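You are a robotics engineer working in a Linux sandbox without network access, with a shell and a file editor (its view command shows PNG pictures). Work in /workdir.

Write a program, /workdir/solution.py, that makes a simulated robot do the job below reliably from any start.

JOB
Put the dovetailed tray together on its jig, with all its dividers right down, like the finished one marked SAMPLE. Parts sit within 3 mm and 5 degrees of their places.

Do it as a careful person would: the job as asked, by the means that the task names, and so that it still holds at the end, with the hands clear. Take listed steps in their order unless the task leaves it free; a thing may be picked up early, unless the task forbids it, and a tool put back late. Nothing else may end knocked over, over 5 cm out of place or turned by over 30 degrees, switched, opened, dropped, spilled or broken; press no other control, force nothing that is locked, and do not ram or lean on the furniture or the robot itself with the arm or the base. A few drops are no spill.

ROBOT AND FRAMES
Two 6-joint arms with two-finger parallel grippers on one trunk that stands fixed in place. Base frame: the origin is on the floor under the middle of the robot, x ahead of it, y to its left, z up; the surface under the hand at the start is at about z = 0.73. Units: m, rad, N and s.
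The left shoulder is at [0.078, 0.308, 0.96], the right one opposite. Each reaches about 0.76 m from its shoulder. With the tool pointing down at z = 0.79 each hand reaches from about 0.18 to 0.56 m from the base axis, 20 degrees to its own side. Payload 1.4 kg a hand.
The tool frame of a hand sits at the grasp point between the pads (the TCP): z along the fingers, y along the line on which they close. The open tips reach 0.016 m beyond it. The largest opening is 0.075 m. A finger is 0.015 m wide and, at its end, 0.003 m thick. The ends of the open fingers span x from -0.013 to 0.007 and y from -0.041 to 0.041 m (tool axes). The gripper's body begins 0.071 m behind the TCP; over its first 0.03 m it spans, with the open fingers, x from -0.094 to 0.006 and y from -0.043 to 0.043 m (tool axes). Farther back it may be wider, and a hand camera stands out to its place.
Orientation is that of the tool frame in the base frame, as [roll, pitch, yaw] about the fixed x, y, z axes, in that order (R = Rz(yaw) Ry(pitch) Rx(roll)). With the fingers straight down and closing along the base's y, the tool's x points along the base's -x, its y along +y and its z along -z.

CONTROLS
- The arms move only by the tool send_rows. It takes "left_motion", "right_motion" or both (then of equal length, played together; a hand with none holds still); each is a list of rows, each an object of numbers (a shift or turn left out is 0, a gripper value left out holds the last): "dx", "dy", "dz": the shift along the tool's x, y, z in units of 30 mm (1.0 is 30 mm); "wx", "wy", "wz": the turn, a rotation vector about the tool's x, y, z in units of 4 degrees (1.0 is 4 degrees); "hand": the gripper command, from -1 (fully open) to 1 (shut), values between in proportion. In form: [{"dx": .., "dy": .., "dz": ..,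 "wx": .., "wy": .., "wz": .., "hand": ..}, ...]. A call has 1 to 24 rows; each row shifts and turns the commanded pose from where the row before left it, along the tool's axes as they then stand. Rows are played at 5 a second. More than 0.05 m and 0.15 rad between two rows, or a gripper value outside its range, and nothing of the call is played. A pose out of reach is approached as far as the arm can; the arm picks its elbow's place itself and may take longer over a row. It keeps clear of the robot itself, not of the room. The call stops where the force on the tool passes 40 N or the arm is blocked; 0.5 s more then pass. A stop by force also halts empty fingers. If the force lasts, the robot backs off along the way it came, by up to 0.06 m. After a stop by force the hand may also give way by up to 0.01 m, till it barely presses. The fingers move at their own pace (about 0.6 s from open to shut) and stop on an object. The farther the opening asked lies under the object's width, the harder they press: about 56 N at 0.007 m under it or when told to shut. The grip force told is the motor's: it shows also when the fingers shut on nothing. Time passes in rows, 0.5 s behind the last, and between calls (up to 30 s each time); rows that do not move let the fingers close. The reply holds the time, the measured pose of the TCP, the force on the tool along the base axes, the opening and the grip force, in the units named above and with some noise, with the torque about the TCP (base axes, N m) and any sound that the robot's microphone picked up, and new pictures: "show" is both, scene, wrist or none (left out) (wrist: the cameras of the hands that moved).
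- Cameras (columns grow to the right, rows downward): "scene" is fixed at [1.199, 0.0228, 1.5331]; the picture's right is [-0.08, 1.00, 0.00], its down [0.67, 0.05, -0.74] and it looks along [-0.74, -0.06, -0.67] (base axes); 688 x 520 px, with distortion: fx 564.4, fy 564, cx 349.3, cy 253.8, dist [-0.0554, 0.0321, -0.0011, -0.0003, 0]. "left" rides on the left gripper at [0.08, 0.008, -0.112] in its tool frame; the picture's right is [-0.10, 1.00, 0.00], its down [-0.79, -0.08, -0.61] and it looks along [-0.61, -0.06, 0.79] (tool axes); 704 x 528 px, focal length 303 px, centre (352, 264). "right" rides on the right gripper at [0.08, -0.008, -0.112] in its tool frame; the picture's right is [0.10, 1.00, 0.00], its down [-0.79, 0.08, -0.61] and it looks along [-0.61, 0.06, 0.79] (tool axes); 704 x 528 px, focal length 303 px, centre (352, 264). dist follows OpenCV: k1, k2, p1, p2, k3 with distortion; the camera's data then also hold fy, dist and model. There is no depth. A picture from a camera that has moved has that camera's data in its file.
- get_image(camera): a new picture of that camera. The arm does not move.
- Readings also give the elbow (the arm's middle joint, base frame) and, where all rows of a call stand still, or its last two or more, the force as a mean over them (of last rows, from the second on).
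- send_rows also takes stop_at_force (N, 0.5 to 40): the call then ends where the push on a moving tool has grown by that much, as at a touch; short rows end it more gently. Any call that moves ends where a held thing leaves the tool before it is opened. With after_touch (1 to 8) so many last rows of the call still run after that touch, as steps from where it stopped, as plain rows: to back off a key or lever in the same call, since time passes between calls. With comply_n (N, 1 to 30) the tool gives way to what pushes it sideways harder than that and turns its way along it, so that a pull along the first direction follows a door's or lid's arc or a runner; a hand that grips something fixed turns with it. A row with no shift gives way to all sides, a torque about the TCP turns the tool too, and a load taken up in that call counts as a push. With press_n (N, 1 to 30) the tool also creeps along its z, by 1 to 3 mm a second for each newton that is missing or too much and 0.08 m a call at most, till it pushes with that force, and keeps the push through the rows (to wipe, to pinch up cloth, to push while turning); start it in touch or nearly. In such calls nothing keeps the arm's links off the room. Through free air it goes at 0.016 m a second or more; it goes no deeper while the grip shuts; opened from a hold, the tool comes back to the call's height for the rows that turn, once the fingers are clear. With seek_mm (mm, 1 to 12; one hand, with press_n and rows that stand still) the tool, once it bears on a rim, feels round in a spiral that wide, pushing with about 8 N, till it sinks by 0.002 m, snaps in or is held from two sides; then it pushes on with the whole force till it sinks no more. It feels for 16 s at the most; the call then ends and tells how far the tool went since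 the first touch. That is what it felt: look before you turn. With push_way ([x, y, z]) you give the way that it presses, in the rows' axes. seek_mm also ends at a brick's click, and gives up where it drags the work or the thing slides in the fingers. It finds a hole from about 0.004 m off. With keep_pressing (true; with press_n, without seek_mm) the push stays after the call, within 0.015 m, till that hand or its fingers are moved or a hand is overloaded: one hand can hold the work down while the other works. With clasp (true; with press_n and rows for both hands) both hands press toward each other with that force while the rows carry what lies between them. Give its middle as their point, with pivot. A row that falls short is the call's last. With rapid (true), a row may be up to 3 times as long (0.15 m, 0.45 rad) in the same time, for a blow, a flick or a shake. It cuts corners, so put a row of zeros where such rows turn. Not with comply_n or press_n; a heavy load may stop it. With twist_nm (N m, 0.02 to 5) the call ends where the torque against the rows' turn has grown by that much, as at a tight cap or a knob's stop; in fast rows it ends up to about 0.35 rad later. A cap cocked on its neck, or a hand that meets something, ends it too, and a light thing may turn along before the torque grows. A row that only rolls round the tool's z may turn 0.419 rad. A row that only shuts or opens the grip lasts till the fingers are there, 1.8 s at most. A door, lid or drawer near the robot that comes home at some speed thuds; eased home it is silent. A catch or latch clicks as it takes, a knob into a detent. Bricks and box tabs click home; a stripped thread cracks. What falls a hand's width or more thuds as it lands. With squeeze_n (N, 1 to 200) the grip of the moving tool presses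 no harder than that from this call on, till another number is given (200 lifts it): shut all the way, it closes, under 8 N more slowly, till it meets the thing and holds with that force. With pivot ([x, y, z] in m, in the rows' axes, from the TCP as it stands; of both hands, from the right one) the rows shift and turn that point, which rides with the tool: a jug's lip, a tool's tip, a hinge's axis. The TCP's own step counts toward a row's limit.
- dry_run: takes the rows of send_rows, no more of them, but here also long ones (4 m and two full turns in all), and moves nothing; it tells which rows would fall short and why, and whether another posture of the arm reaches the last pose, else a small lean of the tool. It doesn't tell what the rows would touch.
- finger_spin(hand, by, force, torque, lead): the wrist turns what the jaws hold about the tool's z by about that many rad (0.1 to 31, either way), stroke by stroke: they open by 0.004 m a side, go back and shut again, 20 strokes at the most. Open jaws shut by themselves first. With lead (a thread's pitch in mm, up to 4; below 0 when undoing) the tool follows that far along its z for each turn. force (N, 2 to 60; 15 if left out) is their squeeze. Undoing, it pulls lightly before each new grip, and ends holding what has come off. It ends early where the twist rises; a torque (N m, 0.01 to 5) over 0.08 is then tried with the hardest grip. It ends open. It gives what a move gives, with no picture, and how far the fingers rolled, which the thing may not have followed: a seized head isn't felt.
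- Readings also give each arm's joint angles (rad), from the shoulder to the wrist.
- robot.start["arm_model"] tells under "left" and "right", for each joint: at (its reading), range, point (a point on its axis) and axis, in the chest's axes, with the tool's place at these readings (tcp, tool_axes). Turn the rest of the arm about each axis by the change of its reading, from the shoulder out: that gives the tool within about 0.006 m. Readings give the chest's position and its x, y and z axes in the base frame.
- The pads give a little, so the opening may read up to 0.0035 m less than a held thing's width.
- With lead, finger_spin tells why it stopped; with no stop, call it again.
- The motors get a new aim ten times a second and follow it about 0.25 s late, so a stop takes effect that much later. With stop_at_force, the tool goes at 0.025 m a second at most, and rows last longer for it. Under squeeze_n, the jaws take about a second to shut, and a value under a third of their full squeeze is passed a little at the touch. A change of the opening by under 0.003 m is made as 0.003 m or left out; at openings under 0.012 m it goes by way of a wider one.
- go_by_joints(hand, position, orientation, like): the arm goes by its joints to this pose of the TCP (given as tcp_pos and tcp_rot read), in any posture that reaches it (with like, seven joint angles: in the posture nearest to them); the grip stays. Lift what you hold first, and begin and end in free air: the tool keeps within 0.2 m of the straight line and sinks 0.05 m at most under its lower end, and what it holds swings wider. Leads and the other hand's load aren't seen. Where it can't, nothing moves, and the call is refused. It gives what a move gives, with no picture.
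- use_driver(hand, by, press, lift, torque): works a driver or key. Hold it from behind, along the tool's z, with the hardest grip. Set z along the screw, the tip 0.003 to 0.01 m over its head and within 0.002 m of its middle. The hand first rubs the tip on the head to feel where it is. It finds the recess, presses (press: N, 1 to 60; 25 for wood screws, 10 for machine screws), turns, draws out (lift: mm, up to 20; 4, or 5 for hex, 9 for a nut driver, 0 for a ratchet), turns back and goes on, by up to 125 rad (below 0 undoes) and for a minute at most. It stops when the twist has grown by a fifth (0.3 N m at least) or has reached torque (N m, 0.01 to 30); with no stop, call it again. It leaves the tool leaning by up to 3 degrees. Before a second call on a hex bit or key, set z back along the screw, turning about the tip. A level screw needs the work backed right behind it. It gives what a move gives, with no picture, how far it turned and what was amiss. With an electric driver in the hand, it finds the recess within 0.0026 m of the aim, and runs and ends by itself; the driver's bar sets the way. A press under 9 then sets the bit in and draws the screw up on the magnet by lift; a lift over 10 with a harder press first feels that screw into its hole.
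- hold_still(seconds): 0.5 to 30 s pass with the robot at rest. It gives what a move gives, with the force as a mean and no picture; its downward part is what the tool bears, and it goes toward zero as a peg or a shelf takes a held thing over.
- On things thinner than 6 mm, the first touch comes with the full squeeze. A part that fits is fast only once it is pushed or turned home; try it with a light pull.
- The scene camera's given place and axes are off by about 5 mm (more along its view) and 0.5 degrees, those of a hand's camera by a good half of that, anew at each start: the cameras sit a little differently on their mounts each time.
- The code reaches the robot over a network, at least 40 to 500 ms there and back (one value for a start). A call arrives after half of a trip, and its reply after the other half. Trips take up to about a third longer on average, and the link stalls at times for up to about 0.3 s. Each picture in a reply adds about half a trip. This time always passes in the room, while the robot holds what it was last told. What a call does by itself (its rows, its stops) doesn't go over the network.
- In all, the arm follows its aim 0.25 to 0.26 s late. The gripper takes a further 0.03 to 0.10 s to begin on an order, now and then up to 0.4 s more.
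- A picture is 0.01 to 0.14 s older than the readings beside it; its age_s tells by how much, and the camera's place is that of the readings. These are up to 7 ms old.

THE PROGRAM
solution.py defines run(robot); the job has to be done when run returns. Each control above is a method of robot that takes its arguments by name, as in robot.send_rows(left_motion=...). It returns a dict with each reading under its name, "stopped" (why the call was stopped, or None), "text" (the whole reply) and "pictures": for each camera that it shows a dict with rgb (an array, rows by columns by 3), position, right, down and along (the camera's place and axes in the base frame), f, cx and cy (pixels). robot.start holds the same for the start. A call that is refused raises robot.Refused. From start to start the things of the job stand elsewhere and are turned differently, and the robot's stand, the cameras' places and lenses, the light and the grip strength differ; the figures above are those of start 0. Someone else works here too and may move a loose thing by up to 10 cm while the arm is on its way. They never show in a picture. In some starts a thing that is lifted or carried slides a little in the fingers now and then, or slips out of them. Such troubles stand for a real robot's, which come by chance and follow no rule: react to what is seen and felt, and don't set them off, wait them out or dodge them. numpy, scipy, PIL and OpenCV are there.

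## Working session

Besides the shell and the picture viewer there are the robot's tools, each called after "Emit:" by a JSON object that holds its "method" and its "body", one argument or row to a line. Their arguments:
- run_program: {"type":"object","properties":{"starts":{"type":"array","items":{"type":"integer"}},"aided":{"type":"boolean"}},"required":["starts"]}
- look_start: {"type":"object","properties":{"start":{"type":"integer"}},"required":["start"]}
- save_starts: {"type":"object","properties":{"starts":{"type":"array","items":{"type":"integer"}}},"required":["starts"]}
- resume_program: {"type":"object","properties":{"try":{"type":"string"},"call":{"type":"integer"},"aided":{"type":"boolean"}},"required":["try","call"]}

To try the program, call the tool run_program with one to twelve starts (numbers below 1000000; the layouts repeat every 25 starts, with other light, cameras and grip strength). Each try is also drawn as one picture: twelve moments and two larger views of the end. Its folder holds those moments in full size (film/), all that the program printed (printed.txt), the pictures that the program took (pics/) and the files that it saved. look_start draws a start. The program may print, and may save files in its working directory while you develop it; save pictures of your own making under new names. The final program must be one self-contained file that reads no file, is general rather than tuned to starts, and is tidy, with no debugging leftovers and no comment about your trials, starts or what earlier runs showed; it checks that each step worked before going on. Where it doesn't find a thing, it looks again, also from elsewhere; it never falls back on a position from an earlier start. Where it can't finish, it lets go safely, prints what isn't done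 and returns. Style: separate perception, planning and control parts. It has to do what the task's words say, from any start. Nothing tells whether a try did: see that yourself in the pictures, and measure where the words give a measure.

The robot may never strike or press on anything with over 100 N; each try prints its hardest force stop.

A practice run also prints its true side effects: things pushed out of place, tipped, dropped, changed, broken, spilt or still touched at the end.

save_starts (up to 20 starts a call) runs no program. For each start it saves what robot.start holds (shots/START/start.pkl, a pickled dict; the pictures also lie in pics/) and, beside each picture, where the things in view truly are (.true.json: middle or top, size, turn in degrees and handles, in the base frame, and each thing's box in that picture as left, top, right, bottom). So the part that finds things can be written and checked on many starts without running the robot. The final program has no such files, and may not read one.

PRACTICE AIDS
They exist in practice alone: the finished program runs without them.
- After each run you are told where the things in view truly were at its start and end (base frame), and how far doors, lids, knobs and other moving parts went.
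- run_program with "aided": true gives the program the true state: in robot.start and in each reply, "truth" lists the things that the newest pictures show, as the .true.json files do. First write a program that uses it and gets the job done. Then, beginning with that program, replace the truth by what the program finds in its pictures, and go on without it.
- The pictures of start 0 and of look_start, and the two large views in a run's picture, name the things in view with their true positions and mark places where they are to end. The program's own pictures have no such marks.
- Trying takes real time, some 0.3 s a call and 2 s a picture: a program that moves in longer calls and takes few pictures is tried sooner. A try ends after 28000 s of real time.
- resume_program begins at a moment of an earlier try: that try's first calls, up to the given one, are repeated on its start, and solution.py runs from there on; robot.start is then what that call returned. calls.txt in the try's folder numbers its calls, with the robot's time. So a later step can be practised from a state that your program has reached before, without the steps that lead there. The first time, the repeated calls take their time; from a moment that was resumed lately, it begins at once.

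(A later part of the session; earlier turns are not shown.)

Emit:
{"method": "run_program", "body": {
  "starts": [3,14,0,6,9,2]
}}

```text
start 3: the program crashed; ended at 341 s after 218 calls; force stops 0; side effects: none; picture: runs/012_start3/film.png
truly, at the start (base frame, m): tray side middle [0.51, 0.345, 0.78], turned 0.0 degrees; tray side middle [0.51, 0.295, 0.78], turned 0.0 degrees; tray end middle [0.48, -0.311, 0.784], turned -90.0 degrees; tray end middle [0.48, -0.356, 0.784], turned -90.0 degrees; long divider middle [0.51, 0.249, 0.78], turned 0.0 degrees; long divider middle [0.51, 0.205, 0.78], turned 0.0 degrees; short divider middle [0.48, -0.163, 0.78], turned 0.0 degrees; short divider middle [0.48, -0.199, 0.78], turned 0.0 degrees; short divider middle [0.48, -0.235, 0.78], turned 0.0 degrees; short divider middle [0.48, -0.271, 0.78], turned 0.0 degrees
truly, at the end (base frame, m): tray side middle [0.408, 0.005, 0.782], turned -90.0 degrees; tray side middle [0.551, 0.005, 0.782], turned 90.0 degrees; tray end middle [0.479, -0.099, 0.787], turned 90.0 degrees; tray end middle [0.487, 0.11, 0.811], turned -91.0 degrees; long divider middle [0.51, 0.249, 0.78], turned 0.0 degrees; long divider middle [0.51, 0.205, 0.78], turned 0.0 degrees; short divider middle [0.48, -0.163, 0.78], turned 0.0 degrees; short divider middle [0.48, -0.199, 0.78], turned 0.0 degrees; short divider middle [0.48, -0.235, 0.78], turned 0.0 degrees; short divider middle [0.48, -0.271, 0.78], turned 0.0 degrees; tray bottom middle [0.48, 0.005, 0.756], turned -90.0 degrees; dovetail jig board middle [0.51, 0.005, 0.752], turned -90.0 degrees; finished sample middle [0.801, 0.071, 0.76], turned -86.0 degrees
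far side done
near side done
right end done
Traceback (most recent call last):
  File "solution.py", line 1482, in run
    job.fill(seat)
    ~~~~~~~~^^^^^^
  File "solution.py", line 1466, in fill
    raise Failed("not seated")
<run_path>.Failed: not seated

start 14: the program crashed; ended at 116 s after 92 calls; force stops 0; side effects: none; picture: runs/012_start14/film.png
truly, at the start (base frame, m): tray side middle [0.56, 0.445, 0.78], turned 0.0 degrees; tray side middle [0.56, 0.395, 0.78], turned 0.0 degrees; tray end middle [0.53, -0.211, 0.784], turned -90.0 degrees; tray end middle [0.53, -0.256, 0.784], turned -90.0 degrees; long divider middle [0.56, 0.349, 0.78], turned 0.0 degrees; long divider middle [0.56, 0.305, 0.78], turned 0.0 degrees; short divider middle [0.53, -0.063, 0.78], turned 0.0 degrees; short divider middle [0.53, -0.099, 0.78], turned 0.0 degrees; short divider middle [0.53, -0.135, 0.78], turned 0.0 degrees; short divider middle [0.53, -0.171, 0.78], turned 0.0 degrees; tray bottom middle [0.53, 0.105, 0.756], turned -90.0 degrees; dovetail jig board middle [0.56, 0.105, 0.752], turned -90.0 degrees
truly, at the end (base frame, m): tray side middle [0.56, 0.445, 0.78], turned 0.0 degrees; tray side middle [0.596, 0.105, 0.785], turned 90.0 degrees; tray end middle [0.53, -0.211, 0.784], turned -90.0 degrees; tray end middle [0.53, -0.256, 0.784], turned -90.0 degrees; long divider middle [0.56, 0.349, 0.78], turned 0.0 degrees; long divider middle [0.56, 0.305, 0.78], turned 0.0 degrees; short divider middle [0.53, -0.063, 0.78], turned 0.0 degrees; short divider middle [0.53, -0.099, 0.78], turned 0.0 degrees; short divider middle [0.53, -0.135, 0.78], turned 0.0 degrees; short divider middle [0.53, -0.171, 0.78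], turned 0.0 degrees; tray bottom middle [0.53, 0.105, 0.756], turned -90.0 degrees; dovetail jig board middle [0.56, 0.105, 0.752], turned -90.0 degrees; finished sample middle [0.859, 0.204, 0.76], turned -84.0 degrees
Traceback (most recent call last):
  File "solution.py", line 1482, in run
    job.fill(seat)
    ~~~~~~~~^^^^^^
  File "solution.py", line 1466, in fill
    raise Failed("not seated")
<run_path>.Failed: not seated

start 0: the program crashed; ended at 425 s after 327 calls; force stops 0; side effects: dovetail long0 is still touched; picture: runs/012_start0/film.png
truly, at the start (base frame, m): tray side middle [0.56, 0.245, 0.78], turned 0.0 degrees; tray side middle [0.56, 0.195, 0.78], turned 0.0 degrees; tray end middle [0.53, -0.411, 0.784], turned -90.0 degrees; tray end middle [0.53, -0.456, 0.784], turned -90.0 degrees; long divider middle [0.56, 0.149, 0.78], turned 0.0 degrees; long divider middle [0.56, 0.105, 0.78], turned 0.0 degrees; short divider middle [0.53, -0.263, 0.78], turned 0.0 degrees; short divider middle [0.53, -0.299, 0.78], turned 0.0 degrees; short divider middle [0.53, -0.335, 0.78], turned 0.0 degrees; short divider middle [0.53, -0.371, 0.78], turned 0.0 degrees
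truly, at the end (base frame, m): tray side middle [0.459, -0.094, 0.782], turned -90.0 degrees; tray side middle [0.601, -0.094, 0.782], turned 90.0 degrees; tray end middle [0.53, -0.198, 0.786], turned 90.0 degrees; tray end middle [0.53, 0.01, 0.786], turned -90.0 degrees; long divider middle [0.507, -0.091, 0.834], turned -91.0 degrees; long divider middle [0.551, -0.095, 0.782], turned 90.0 degrees; short divider middle [0.53, -0.263, 0.78], turned 0.0 degrees; short divider middle [0.53, -0.299, 0.78], turned 0.0 degrees; short divider middle [0.53, -0.335, 0.78], turned 0.0 degrees; short divider middle [0.53, -0.371, 0.78], turned 0.0 degrees; tray bottom middle [0.53, -0.095, 0.756], turned -90.0 degrees; dovetail jig board middle [0.56, -0.095, 0.752], turned -90.0 degrees; finished sample middle [0.851, 0.001, 0.76], turned -87.0 degrees
far side done
near side done
right end done
left end done
far long divider done
Traceback (most recent call last):
  File "solution.py", line 1482, in run
    job.fill(seat)
    ~~~~~~~~^^^^^^
  File "solution.py", line 1464, in fill
    self.place(arm, part, lambda: leg.stop._replace(pose=self.world.seat_pose(seat) @ flip), seat.kind.sink, 1)
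    ~~~~~~~~~~^^^^^^^^^^^^^^^^^^^^^^^^^^^^^^^^^^^^^^^^^^^^^^^^^^^^^^^^^^^^^^^^^^^^^^^^^^^^^^^^^^^^^^^^^^^^^^^^^
  File "solution.py", line 1437, in place
    self.land(arm, part, stop, sink, leeway)
    ~~~~~~~~~^^^^^^^^^^^^^^^^^^^^^^^^^^^^^^^
  File "solution.py", line 1421, in land
    raise Failed("it doesn't go in")
<run_path>.Failed: it doesn't go in

start 6: the program crashed; ended at 54 s after 28 calls; force stops 0; side effects: dovetail side1 is still touched; picture: runs/012_start6/film.png
truly, at the start (base frame, m): tray side middle [0.51, 0.395, 0.78], turned 0.0 degrees; tray side middle [0.51, 0.345, 0.78], turned 0.0 degrees; tray end middle [0.48, -0.261, 0.784], turned -90.0 degrees; tray end middle [0.48, -0.306, 0.784], turned -90.0 degrees; long divider middle [0.51, 0.299, 0.78], turned 0.0 degrees; long divider middle [0.51, 0.255, 0.78], turned 0.0 degrees; short divider middle [0.48, -0.113, 0.78], turned 0.0 degrees; short divider middle [0.48, -0.149, 0.78], turned 0.0 degrees; short divider middle [0.48, -0.185, 0.78], turned 0.0 degrees; short divider middle [0.48, -0.221, 0.78], turned 0.0 degrees; tray bottom middle [0.48, 0.055, 0.756], turned -90.0 degrees; dovetail jig board middle [0.51, 0.055, 0.752], turned -90.0 degrees
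truly, at the end (base frame, m): tray side middle [0.51, 0.395, 0.78], turned 0.0 degrees; tray side middle [0.506, 0.345, 0.852], turned 0.0 degrees; tray end middle [0.48, -0.261, 0.784], turned -90.0 degrees; tray end middle [0.48, -0.306, 0.784], turned -90.0 degrees; long divider middle [0.51, 0.299, 0.78], turned 0.0 degrees; long divider middle [0.51, 0.255, 0.78], turned 0.0 degrees; short divider middle [0.48, -0.113, 0.78], turned 0.0 degrees; short divider middle [0.48, -0.149, 0.78], turned 0.0 degrees; short divider middle [0.48, -0.185, 0.78], turned 0.0 degrees; short divider middle [0.48, -0.221, 0.78], turned 0.0 degrees; tray bottom middle [0.48, 0.055, 0.756], turned -90.0 degrees; dovetail jig board middle [0.51, 0.055, 0.752], turned -90.0 degrees; finished sample middle [0.795, 0.026, 0.76], turned -85.0 degrees
Traceback (most recent call last):
  File "solution.py", line 1482, in run
    job.fill(seat)
    ~~~~~~~~^^^^^^
  File "solution.py", line 1464, in fill
    self.place(arm, part, lambda: leg.stop._replace(pose=self.world.seat_pose(seat) @ flip), seat.kind.sink, 1)
    ~~~~~~~~~~^^^^^^^^^^^^^^^^^^^^^^^^^^^^^^^^^^^^^^^^^^^^^^^^^^^^^^^^^^^^^^^^^^^^^^^^^^^^^^^^^^^^^^^^^^^^^^^^^
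  File "solution.py", line 1435, in place
    self.travel(arm, self.raised(arm, shift(z=sink) @ arrival(stop()._replace(short=0.0)) @ inverse(part.local)))
    ~~~~~~~~~~~^^^^^^^^^^^^^^^^^^^^^^^^^^^^^^^^^^^^^^^^^^^^^^^^^^^^^^^^^^^^^^^^^^^^^^^^^^^^^^^^^^^^^^^^^^^^^^^^^^
  File "solution.py", line 1274, in travel
    self._swing(arm, self.joints_for(arm, tool), opening)
                     ~~~~~~~~~~~~~~~^^^^^^^^^^^
  File "solution.py", line 1263, in joints_for
    raise Failed("a pose is out of reach")
<run_path>.Failed: a pose is out of reach

start 9: the program crashed; ended at 128 s after 84 calls; force stops 0; side effects: none; picture: runs/012_start9/film.png
truly, at the start (base frame, m): tray side middle [0.56, 0.395, 0.78], turned 0.0 degrees; tray side middle [0.56, 0.345, 0.78], turned 0.0 degrees; tray end middle [0.53, -0.261, 0.784], turned -90.0 degrees; tray end middle [0.53, -0.306, 0.784], turned -90.0 degrees; long divider middle [0.56, 0.299, 0.78], turned 0.0 degrees; long divider middle [0.56, 0.255, 0.78], turned 0.0 degrees; short divider middle [0.53, -0.113, 0.78], turned 0.0 degrees; short divider middle [0.53, -0.149, 0.78], turned 0.0 degrees; short divider middle [0.53, -0.185, 0.78], turned 0.0 degrees; short divider middle [0.53, -0.221, 0.78], turned 0.0 degrees
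truly, at the end (base frame, m): tray side middle [0.56, 0.395, 0.78], turned 0.0 degrees; tray side middle [0.596, 0.055, 0.785], turned 90.0 degrees; tray end middle [0.53, -0.261, 0.784], turned -90.0 degrees; tray end middle [0.53, -0.306, 0.784], turned -90.0 degrees; long divider middle [0.56, 0.299, 0.78], turned 0.0 degrees; long divider middle [0.56, 0.255, 0.78], turned 0.0 degrees; short divider middle [0.53, -0.113, 0.78], turned 0.0 degrees; short divider middle [0.53, -0.149, 0.78], turned 0.0 degrees; short divider middle [0.53, -0.185, 0.78], turned 0.0 degrees; short divider middle [0.53, -0.221, 0.78], turned 0.0 degrees; dovetail jig board middle [0.56, 0.055, 0.752], turned -90.0 degrees; tray bottom middle [0.53, 0.055, 0.756], turned -90.0 degrees; finished sample middle [0.871, -0.012, 0.76], turned -67.0 degrees
Traceback (most recent call last):
  File "solution.py", line 1482, in run
    job.fill(seat)
    ~~~~~~~~^^^^^^
  File "solution.py", line 1466, in fill
    raise Failed("not seated")
<run_path>.Failed: not seated

start 2: the program crashed; ended at 339 s after 218 calls; force stops 0; side effects: dovetail end0 is still touched; picture: runs/012_start2/film.png
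truly, at the start (base frame, m): tray side middle [0.56, 0.345, 0.78], turned 0.0 degrees; tray side middle [0.56, 0.295, 0.78], turned 0.0 degrees; tray end middle [0.53, -0.311, 0.784], turned -90.0 degrees; tray end middle [0.53, -0.356, 0.784], turned -90.0 degrees; long divider middle [0.56, 0.249, 0.78], turned 0.0 degrees; long divider middle [0.56, 0.205, 0.78], turned 0.0 degrees; short divider middle [0.53, -0.163, 0.78], turned 0.0 degrees; short divider middle [0.53, -0.199, 0.78], turned 0.0 degrees; short divider middle [0.53, -0.235, 0.78], turned 0.0 degrees; short divider middle [0.53, -0.271, 0.78], turned 0.0 degrees
truly, at the end (base frame, m): tray side middle [0.458, 0.004, 0.782], turned -90.0 degrees; tray side middle [0.6, 0.004, 0.782], turned 90.0 degrees; tray end middle [0.528, -0.1, 0.834], turned 90.0 degrees; tray end middle [0.53, -0.356, 0.784], turned -90.0 degrees; long divider middle [0.56, 0.249, 0.78], turned 0.0 degrees; long divider middle [0.56, 0.205, 0.78], turned 0.0 degrees; short divider middle [0.53, -0.163, 0.78], turned 0.0 degrees; short divider middle [0.53, -0.199, 0.78], turned 0.0 degrees; short divider middle [0.53, -0.235, 0.78], turned 0.0 degrees; short divider middle [0.53, -0.271, 0.78], turned 0.0 degrees; tray bottom middle [0.53, 0.004, 0.756], turned -90.0 degrees; dovetail jig board middle [0.56, 0.005, 0.752], turned -90.0 degrees; finished sample middle [0.855, 0.105, 0.76], turned -114.0 degrees
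far side done
near side done
Traceback (most recent call last):
  File "solution.py", line 1482, in run
    job.fill(seat)
    ~~~~~~~~^^^^^^
  File "solution.py", line 1464, in fill
    self.place(arm, part, lambda: leg.stop._replace(pose=self.world.seat_pose(seat) @ flip), seat.kind.sink, 1)
    ~~~~~~~~~~^^^^^^^^^^^^^^^^^^^^^^^^^^^^^^^^^^^^^^^^^^^^^^^^^^^^^^^^^^^^^^^^^^^^^^^^^^^^^^^^^^^^^^^^^^^^^^^^^
  File "solution.py", line 1437, in place
    self.land(arm, part, stop, sink, leeway)
    ~~~~~~~~~^^^^^^^^^^^^^^^^^^^^^^^^^^^^^^^
  File "solution.py", line 1421, in land
    raise Failed("it doesn't go in")
<run_path>.Failed: it doesn't go in
```

```bash
cd /workdir; grep CHECK runs/012_start0/dev.txt; cat > dev/s.sh <<'EOF'
#!/bin/bash
# s.sh RUN N : last N key lines
grep -E "CHECK|==|land:|sunk|released|left \[|STOP|lost|!!" /workdir/runs/$1*/dev.txt | cut -c1-150 | sed 's/  land: lat//; s/pitch/p/; s/roll/r/' | tail -${2:-30}
EOF
chmod +x dev/s.sh; echo 3; dev/s.sh 012_start3 12; echo 14; dev/s.sh 012_start14 12; echo 0;  dev/s.sh 012_start0 36; echo 2; dev/s.sh 012_start2 25
```

```text
CHECKPOINT 0 t=33.1 real=46
CHECKPOINT 1 t=113.1 real=222
CHECKPOINT 2 t=161.4 real=334
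CHECKPOINT 3 t=239.7 real=498
CHECKPOINT 4 t=284.4 real=614
CHECKPOINT 5 t=319.2 real=703
3
  left [0.1 -0.0 -0.4 -0.0 -0.0 -0.0]
CHECKPOINT 3 t=285.5 real=595
== left end right cost 0.7 grasp [38.5 -0.0 33.3 -171.7 0.0 54.1] lean 0 short 0.0
 [-5.2 0.6 -0.4] low 3.4 high 4.2 p 0.3 r 0.1
 [-2.8 -1.6 -1.4] low 9.1 high 9.6 p 0.2 r -0.1
 [-3.5 0.8 0.7] low -2.4 high -2.2 p -0.1 r 0.8
 [-4.8 0.9 0.5] low -5.2 high -4.3 p -0.4 r 1.0
  sunk 1.0 [-9.9 -3.2 23.1 -0.7 4.0 -1.5]
  sunk 2.5 [-9.5 -2.9 21.5 -0.7 3.3 -1.2]
  sunk 6.0 [4.4 -1.5 22.6 -1.3 -0.4 -0.7]
  released [0.1 -0.1 -1.2 0.1 -0.8 0.0]
  left [-0.1 -0.3 -2.5 0.2 -1.4 0.1]
14
== far side left cost 4.6 grasp [-3.0 0.0 35.4 -0.0 -173.0 -0.0] lean -12 short 0.0
 [0.1 0.6 1.0] low 7.3 high 7.7 p 0.2 r 0.4
 [-0.9 -2.4 -2.1] low 4.3 high 5.4 p 0.4 r 0.1
 [-0.3 -1.4 -0.8] low -0.8 high -0.7 p 0.0 r 0.5
 [-0.5 -1.3 -1.0] low -2.2 high -2.2 p 0.0 r 0.7
 [-0.5 -1.3 -1.0] low -2.6 high -2.5 p -0.0 r 0.7
 [-0.1 -1.2 -1.0] low -3.1 high -3.1 p -0.0 r 0.7
  sunk 1.0 [-0.6 -2.0 3.5 0.0 0.1 0.0]
  sunk 2.5 [-0.4 -1.8 3.7 -0.3 0.1 0.0]
  sunk 6.0 [-0.5 -1.9 3.6 -0.3 0.1 0.0]
  released [-0.0 0.4 3.4 -12.0 0.0 0.1]
  left [0.1 0.8 3.2 -11.7 -0.2 -0.0]
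0
  released [-0.1 0.1 -0.4 0.2 0.7 -0.0]
  left [-0.0 0.1 -0.5 0.2 1.1 0.0]
CHECKPOINT 4 t=284.4 real=614
== far long divider right cost 2.6 grasp [-78.5 0.0 25.3 0.0 145.0 0.0] lean 0 short 0.016
 [-1.3 -1.8 -1.3] low 5.1 high 5.8 p -0.2 r -0.3
 [-0.7 -1.7 -1.6] low 5.5 high 7.1 p -0.5 r -0.2
 [-1.2 0.4 0.8] low -6.1 high -5.0 p -0.3 r 0.8
  sunk 0.0 [-1.9 0.1 13.7 0.3 -0.1 -0.2]
  released [-0.0 0.1 0.2 -0.0 -0.1 -0.0]
  left [0.0 0.1 0.1 -0.1 -0.1 -0.0]
CHECKPOINT 5 t=319.2 real=703
== near long divider left cost 1.8 grasp [-46.5 0.0 29.3 0.0 145.0 0.0] lean 0 short 0.0
 [-14.4 -0.2 -1.7] low -6.7 high 1.5 p 2.4 r -0.6
 [14.9 0.1 2.3] low -7.7 high 35.5 p -12.6 r 0.3
 [12.4 1.2 1.5] low -6.2 high 22.1 p -8.2 r 0.7
 [0.1 0.7 0.6] low 9.9 high 11.7 p -0.5 r 0.3
 [-1.1 -1.3 -1.6] low -0.2 high 0.3 p 0.1 r -0.8
 [2.7 2.7 2.5] low -0.3 high 2.6 p -0.9 r 0.4
 [2.5 2.0 2.3] low -1.3 high 1.4 p -0.8 r 0.1
 [2.6 2.0 2.2] low -1.3 high 1.0 p -0.7 r -0.0
 [3.3 0.8 -0.1] low -2.0 high 0.8 p -0.8 r -0.4
 [-16.5 1.7 -0.8] low -48.1 high 12.8 p 17.8 r -1.1
 [-0.3 2.9 1.7] low 6.3 high 7.7 p 0.4 r -0.4
 [17.4 1.3 2.8] low -3.2 high 51.0 p -15.9 r -0.1
 [0.3 3.4 3.2] low 8.5 high 10.6 p -0.6 r 0.2
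 [-2.0 1.2 0.2] low 4.6 high 5.0 p -0.1 r -0.8
 [-4.0 3.9 1.2] low -18.5 high 40.1 p 17.1 r -1.4
 [1.3 0.7 0.6] low 7.9 high 8.7 p 0.2 r 0.5
 [-7.0 1.7 1.1] low 0.0 high 5.2 p -1.5 r 0.7
 [1.3 0.2 -0.9] low 1.9 high 55.6 p -15.7 r 0.3
 [10.5 0.4 1.2] low -16.7 high 0.6 p 5.1 r 3.7
 [6.6 0.7 0.7] low 9.3 high 13.6 p -1.2 r 1.1
 [6.5 0.7 -1.8] low 9.2 high 12.9 p -1.1 r 1.4
 [7.7 0.7 -0.4] low 9.0 high 13.1 p -1.2 r 0.7
 [8.2 0.6 -2.0] low 8.8 high 12.9 p -1.2 r 0.5
 [7.4 0.7 -2.2] low 8.9 high 11.6 p -0.8 r 0.3
2
== right end right cost 0.3 grasp [-38.9 0.0 34.3 0.0 166.0 0.0] lean 0 short 0.0
 [-0.5 -1.4 -1.3] low 8.0 high 8.3 p 0.1 r -0.0
 [2.9 1.0 0.4] low 6.6 high 7.7 p -0.4 r 0.4
 [0.6 -0.1 -0.6] low -2.4 high -1.2 p 0.5 r -0.0
 [0.6 -0.1 -0.6] low -2.4 high -1.3 p 0.5 r -0.0
 [0.5 -0.1 0.7] low -2.7 high -1.3 p 0.6 r 0.0
 [0.4 -0.1 0.1] low -2.6 high -1.2 p 0.6 r -0.0
 [0.4 -0.0 0.0] low -2.9 high -1.2 p 0.7 r -0.1
 [0.4 -0.0 0.0] low -2.9 high -1.2 p 0.7 r -0.0
 [0.3 0.0 0.0] low -2.9 high -1.1 p 0.7 r -0.0
 [0.3 0.0 -0.1] low -3.2 high -1.2 p 0.9 r -0.1
 [0.2 -0.0 -0.1] low -3.4 high -1.1 p 0.9 r -0.1
 [-0.1 -1.4 -1.4] low 2.5 high 3.3 p 0.3 r -0.4
 [0.8 0.5 0.6] low 3.4 high 3.8 p 0.2 r 0.1
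 [0.1 0.1 0.3] low -2.8 high -1.1 p 0.7 r -0.1
 [0.0 0.1 0.3] low -2.7 high -1.1 p 0.7 r -0.1
 [0.0 0.2 -0.4] low -2.8 high -1.0 p 0.7 r -0.1
 [0.1 0.2 -0.1] low -2.7 high -1.1 p 0.7 r -0.2
 [0.3 0.1 0.1] low -2.9 high -1.2 p 0.7 r -0.2
 [0.0 0.1 0.2] low -3.6 high -1.0 p 1.1 r -0.3
 [0.1 0.0 -0.0] low -4.1 high -1.0 p 1.3 r -0.4
 [-0.0 0.0 -0.0] low -4.4 high -1.0 p 1.5 r -0.5
 [0.1 0.0 -0.0] low -4.8 high -1.0 p 1.6 r -0.6
 [1.0 -0.8 -1.0] low 5.0 high 5.5 p 0.2 r -0.3
 [1.1 0.3 0.4] low 4.9 high 5.5 p 0.2 r 0.0
```

```bash
cd /workdir && wc -l src/*.py && cat src/a_geom.py src/b_model.py
```

```text
  110 src/a_geom.py
  189 src/b_model.py
  239 src/c_vision.py
  150 src/d_kinematics.py
  190 src/e_world.py
  147 src/f_plan.py
  187 src/g_arm.py
  282 src/h_skills.py
 1494 total
"""Assembles the dovetailed tray on its jig: sides, ends, long dividers, short dividers.

Perception fits models of the jig, the parts and the fingers to the edges in each picture.
Planning picks, for every part, the arms, grasps and set-downs that carry it to its seat.
Control steers the soft arms by what the hand cameras see and checks every step.
"""
import itertools
import math
from collections import namedtuple

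import cv2
import numpy as np
from scipy.spatial import ConvexHull
from scipy.spatial.transform import Rotation
import sys; sys.path.insert(0, '/workdir/dev'); import devlog as dev  #DEV

MM = 0.001
DEG = math.pi / 180
HANDS = ("left", "right")


# ============================================================================
# Rigid transforms
# ============================================================================

def turn(vector):
    """Rotation matrix of a rotation vector."""
    return cv2.Rodrigues(np.asarray(vector, float))[0]


def rotvec(rotation):
    return Rotation.from_matrix(rotation).as_rotvec()


def pose(position=(0, 0, 0), rotation=None):
    out = np.eye(4)
    out[:3, 3] = position
    if rotation is not None:
        out[:3, :3] = rotation
    return out


def shift(x=0.0, y=0.0, z=0.0):
    return pose((x, y, z))


def spin(x=0.0, y=0.0, z=0.0):
    return pose(rotation=turn((x, y, z)))


def inverse(t):
    return pose(-t[:3, :3].T @ t[:3, 3], t[:3, :3].T)


def apply(t, points):
    return np.asarray(points) @ t[:3, :3].T + t[:3, 3]


def nudge(step):
    """Pose of a six-vector: shift, then rotation vector."""
    return pose(step[:3], turn(step[3:]))


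def offset(a, b):
    """Six-vector that leads from pose a to pose b, in the axes of a."""
    d = inverse(a) @ b
    return np.r_[d[:3, 3], rotvec(d[:3, :3])]


def blend(a, b, share):
    return a @ nudge(offset(a, b) * share)


def spread(mm, degrees):
    """Six-vector from lengths in mm and angles in degrees, each one number or three."""
    return np.r_[np.broadcast_to(mm, 3) * MM, np.broadcast_to(degrees, 3) * DEG]


def heading(t):
    return math.atan2(t[1, 0], t[0, 0])


def wrapped(angle):
    return (angle + math.pi) % (2 * math.pi) - math.pi


def unit(vector):
    return vector / np.linalg.norm(vector)


class Frame:
    """A pose within a parent frame, with the solid that sits there, if any."""

    def __init__(self, local, parent=None, shape=None):
        self.local, self.parent, self.shape = local, parent, shape

    @property
    def world(self):
        return self.parent.world @ self.local if self.parent else self.local

    def put(self, world):
        self.local = inverse(self.parent.world) @ world if self.parent else world

    def attach(self, parent):
        world = self.world
        self.parent = parent
        self.put(world)

    def rides_on(self, other):
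        return self is other or (self.parent is not None and self.parent.rides_on(other))
from a_geom import *


# ============================================================================
# Models of the jig, the parts and the gripper (drawn in mm)
# ============================================================================

TABLE, BOARD, PLY, OAK, WALNUT, BIRCH, METAL = range(7)
ALBEDO = np.array([[215, 180, 135], [85, 72, 70], [170, 140, 95], [195, 150, 95],
                   [105, 72, 58], [200, 185, 145], [60, 62, 66]], float)
SAMPLE_STEP = 1.2 * MM


class Shape:
    """A solid made of convex pieces, with points sampled along its true edges."""

    def __init__(self, pieces, material, traced=True):
        self.material, self.traced = material, traced
        planes, points, tangents, ranks = [], [], [], []
        pieces = [np.array(piece, float) * MM for piece in pieces]
        for piece in pieces:
            hull = ConvexHull(piece)
            faces = hull.equations
            planes.append(faces[np.unique(np.round(faces, 5) + 0.0, axis=0, return_index=True)[1]])
            for face, neighbours in enumerate(hull.neighbors):
                for corner, other in enumerate(neighbours):
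                    a, b = piece[np.delete(hull.simplices[face], corner)]
                    count = int(np.linalg.norm(b - a) / SAMPLE_STEP)
                    if other > face and faces[face, :3] @ faces[other, :3] < 0.99 and count > 1:
                        points.append(a + np.outer((np.arange(count) + 0.5) / count, b - a))
                        tangents.append(np.tile(unit(b - a), (count, 1)))
                        ranks.append(np.arange(count) - count // 2)
        most = max(map(len, planes))
        self.planes = np.array([np.vstack([p] + [p[:1]] * (most - len(p))) for p in planes], np.float32)
        self.low, self.high = np.vstack(pieces).min(0), np.vstack(pieces).max(0)
        points, tangents, ranks = map(np.concatenate, (points, tangents, ranks))
        keep = self._creased(points, tangents)
        keep[np.setdiff1d(np.arange(len(points)), np.unique(np.round(points, 5) + 0.0, axis=0, return_index=True)[1])] = False
        self.points, self.tangents, self.ranks = points[keep], tangents[keep], ranks[keep]
        self.probes = self.points[self.ranks % 4 == 0]

    def _creased(self, points, tangents):
        """Tells edges of the whole solid from mere seams between its pieces."""
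        a = np.cross(tangents, (0.31, 0.57, 0.76))
        a /= np.linalg.norm(a, axis=1)[:, None]
        b = np.cross(tangents, a)
        inside = sum(self.distance(points + 0.05 * MM * (a * math.cos(t) + b * math.sin(t))) < 0
                     for t in np.arange(24) * math.pi / 12)
        return (inside != 12) & (inside != 24)

    def distance(self, points):
        """Lower bound of each point's distance from the solid; below zero inside."""
        heights = points.astype(np.float32) @ self.planes[..., :3].reshape(-1, 3).T + self.planes[..., 3].ravel()
        return heights.reshape(len(points), *self.planes.shape[:2]).max(2).min(1)

    def gap(self, points, enough):
        near = points[((points > self.low - enough) & (points < self.high + enough)).all(1)]
        return min(enough, self.distance(near).min()) if len(near) else enough

    def cast(self, origin, rays):
        """Indices of the rays that may hit, with depth and normal of their first hit."""
        with np.errstate(all="ignore"):
            a, b = (self.low - origin) / rays, (self.high - origin) / rays
            far = np.maximum(a, b).min(1)
            index = np.flatnonzero((np.minimum(a, b).max(1) <= far) & (far > 0))
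            normals = self.planes[..., :3]
            slope = (rays[index].astype(np.float32) @ normals.reshape(-1, 3).T).reshape(-1, *normals.shape[:2])
            crossing = -(normals @ origin.astype(np.float32) + self.planes[..., 3]) / slope
            entries = np.where(slope < 0, crossing, -np.inf)
            depth = entries.max(2)
            depth[(depth > np.where(slope >= 0, crossing, np.inf).min(2)) | (depth <= 0)] = np.inf
        piece, row = depth.argmin(1), np.arange(len(index))
        return index, depth[row, piece], normals[piece, entries[row, piece].argmax(1)]


def box(x0, x1, y0, y1, z0, z1):
    return list(itertools.product((x0, x1), (y0, y1), (z0, z1)))


def prism(outline, z0, z1):
    return [(x, y, z) for x, y in outline for z in (z0, z1)]


def mirrored(pieces):
    return pieces + [[(-x, y, z) for x, y, z in piece] for piece in pieces]


def side_shape():
    half = [box(23.4, 56.6, 3, 7, 0, 48), box(63.4, 80, 3, 7, 0, 48), box(55, 85, -4, 4, -8, 0),
            prism([(80, -0.3), (80, 7), (100.05, 7), (97.95, -0.3)], 0, 48),
            prism([(120, -0.3), (120, 7), (107.95, 7), (110.05, -0.3)], 0, 48)]
    middle = [box(-120, 120, -7, -0.3, 0, 48), box(-80, 80, -0.3, 3, 0, 48), box(-16.6, 16.6, 3, 7, 0, 48)]
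    return Shape(mirrored(half) + middle, OAK)


def end_shape():
    tail = (prism([(63.6, -3.4), (63.6, 3.4), (71, 5.45), (71, -5.45)], 4.4, 43.6)
            + prism([(63.6, -2.2), (63.6, 2.2), (69.5, 4.2), (69.5, -4.2)], 0, 48))
    middle = [box(-63.6, 63.6, -7, 3, 0, 48), box(-18.1, 18.1, 3, 7, 0, 48)]
    return Shape(mirrored([box(24.9, 63.6, 3, 7, 0, 48), tail]) + middle, WALNUT)


def divider_shape(length, slots, web):
    def octagon(x0, x1, z0, z1, cut):
        return [(x0 + cut, z0), (x1 - cut, z0), (x1, z0 + cut), (x1, z1 - cut),
                (x1 - cut, z1), (x0 + cut, z1), (x0, z1 - cut), (x0, z0 + cut)]

    def tooth(x0, x1):
        return ([(x, y, z) for x, z in octagon(x0, x1, 0, 40, 1.6) for y in (-2.5, 2.5)]
                + [(x, y, z) for x, z in octagon(x0 + 0.5, x1 - 0.5, 0.5, 39.5, 1.35) for y in (-3, 3)])

    cuts = [-length / 2] + [slot + wall for slot in slots for wall in (-3.4, 3.4)] + [length / 2]
    teeth = [tooth(a, b) for a, b in zip(cuts[::2], cuts[1::2])]
    return Shape(teeth + [box(6 - length / 2, length / 2 - 6, -3, 3, *web)], BIRCH)


def bottom_shape():
    half = [box(75.4, 84, -126, 126, 0, 12), box(66.6, 75.4, -126, -85.4, 0, 12),
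            box(66.6, 75.4, -54.6, 54.6, 0, 12), box(66.6, 75.4, 85.4, 126, 0, 12)]
    return Shape(mirrored(half) + [box(-66.6, 66.6, -126, 126, 0, 12)], OAK)


def corner_blocks_shape():
    return Shape(mirrored([piece for s in (-1, 1) for piece in (
        box(84.8, 96.4, s * 100.7, s * 138.4, 0, 8), box(58.7, 84.8, s * 126.8, s * 138.4, 0, 8))]), BIRCH)


def rack_shape(rails, y0, y1, slots):
    cuts = [y0] + [y + s * (width + 1.3) / 2 for y, width in slots for s in (-1, 1)] + [y1]
    pieces = [box(x - 6.9, x + 6.9, y0, y1, 0, 10) for x in rails]
    pieces += [box(x - 6.9, x + 6.9, a, b, 10, 23.8) for x in rails for a, b in zip(cuts[::2], cuts[1::2])]
    return Shape(pieces, BIRCH)


# A finger in sections along the tool's z: z, near x, far x, inner y and outer y from the pad's plane.
FINGER = [(16, 0.4, -4, 1.6, 2), (10, 6.3, -4.6, 0.1, 2.8), (0, 5.9, -14.8, 0.1, 4.7), (-20, 7.3, -32, 1.1, 7.7),
          (-40, 6.3, -48, 2, 17.3), (-56, 6.8, -60, 2.9, 23.3), (-66, 3.3, -70, 1.4, 25.5)]


def finger_shape(sign):
    rings = [[(x, sign * y, z) for x in (near, far) for y in (inner, outer)] for z, near, far, inner, outer in FINGER]
    return Shape([a + b for a, b in zip(rings, rings[1:])], METAL)


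FINGER_SHAPES = [finger_shape(1), finger_shape(-1)]
CARRIAGE_SHAPES = [Shape([box(-75, 7, -s * 36, s * 28, -82, -62)], METAL, traced=False) for s in (1, -1)]
PALM_SHAPE = Shape([box(-96, 9, -46, 46, -104, -69), box(-80, 4, -38, 38, -200, -104)], METAL, traced=False)
CAMERA_SHAPE = Shape([box(0, 102, -28, 28, -135, -92)], METAL, traced=False)

# A part's frame: x along it, y through it toward its grooves, z up from its foot.
# It enters its seat at x = -reach and x = reach, and then sinks by `sink`.
Kind = namedtuple("Kind", "name shape length thickness height reach sink weight reversible")
SIDE = Kind("side", side_shape(), *np.array([240, 14, 48, 80, 8]) * MM, 1.1, False)
END = Kind("end", end_shape(), *np.array([142, 14, 48, 68, 48]) * MM, 0.55, False)
LONG = Kind("long divider", divider_shape(201, (-60, -20, 20, 60), (1, 19.5)),
            *np.array([201, 6, 40, 98, 48]) * MM, 0.3, True)
SHORT = Kind("short divider", divider_shape(135, (-21.5, 21.5), (20.5, 39)),
             *np.array([135, 6, 40, 65, 48]) * MM, 0.2, True)

# The jig's frame: on the board's top, under the middle of the tray's bottom, y along the board.
BOARD_HEIGHT = 20 * MM
FLOOR = 12 * MM
BOTTOM_SHAPE = bottom_shape()
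JIG_SHAPES = [
    Shape([box(-102, 162, -390, 390, -20, 0)], BOARD),
    corner_blocks_shape(),
    rack_shape((5, 55), 185, 355, [(200, 6), (244, 6), (290, 14), (340, 14)]),
    rack_shape((-37, 37), -376, -153, [(-361, 14), (-316, 14), (-276, 6), (-240, 6), (-204, 6), (-168, 6)])]


def spot(x, y, z, degrees):
    return shift(x * MM, y * MM, z * MM) @ spin(z=degrees * DEG)


SLOTS = ([(SIDE, spot(30, y, 10, 0)) for y in (290, 340)] + [(END, spot(0, y, 10, 180)) for y in (-316, -361)]
         + [(LONG, spot(30, y, 10, 0)) for y in (200, 244)]
         + [(SHORT, spot(0, y, 10, 0)) for y in (-168, -204, -240, -276)])

# A seat's hosts are the seats of the parts that hold its two ends; a side is held by the bottom.
Seat = namedtuple("Seat", "name kind spot hosts")
SEATS = [
    Seat("far side", SIDE, spot(71, 0, 12, 90), ()),
    Seat("near side", SIDE, spot(-71, 0, 12, -90), ()),
    Seat("right end", END, spot(0, -104, 12, 0), ("near side", "far side")),
    Seat("left end", END, spot(0, 104, 12, 180), ("far side", "near side")),
    Seat("far long divider", LONG, spot(21.5, 0, 12, 90), ("right end", "left end")),
    Seat("near long divider", LONG, spot(-21.5, 0, 12, 90), ("right end", "left end")),
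] + [Seat(f"short divider {i + 1}", SHORT, spot(0, y, 12, 0), ("near side", "far side"))
     for i, y in enumerate((60, 20, -20, -60))]
```

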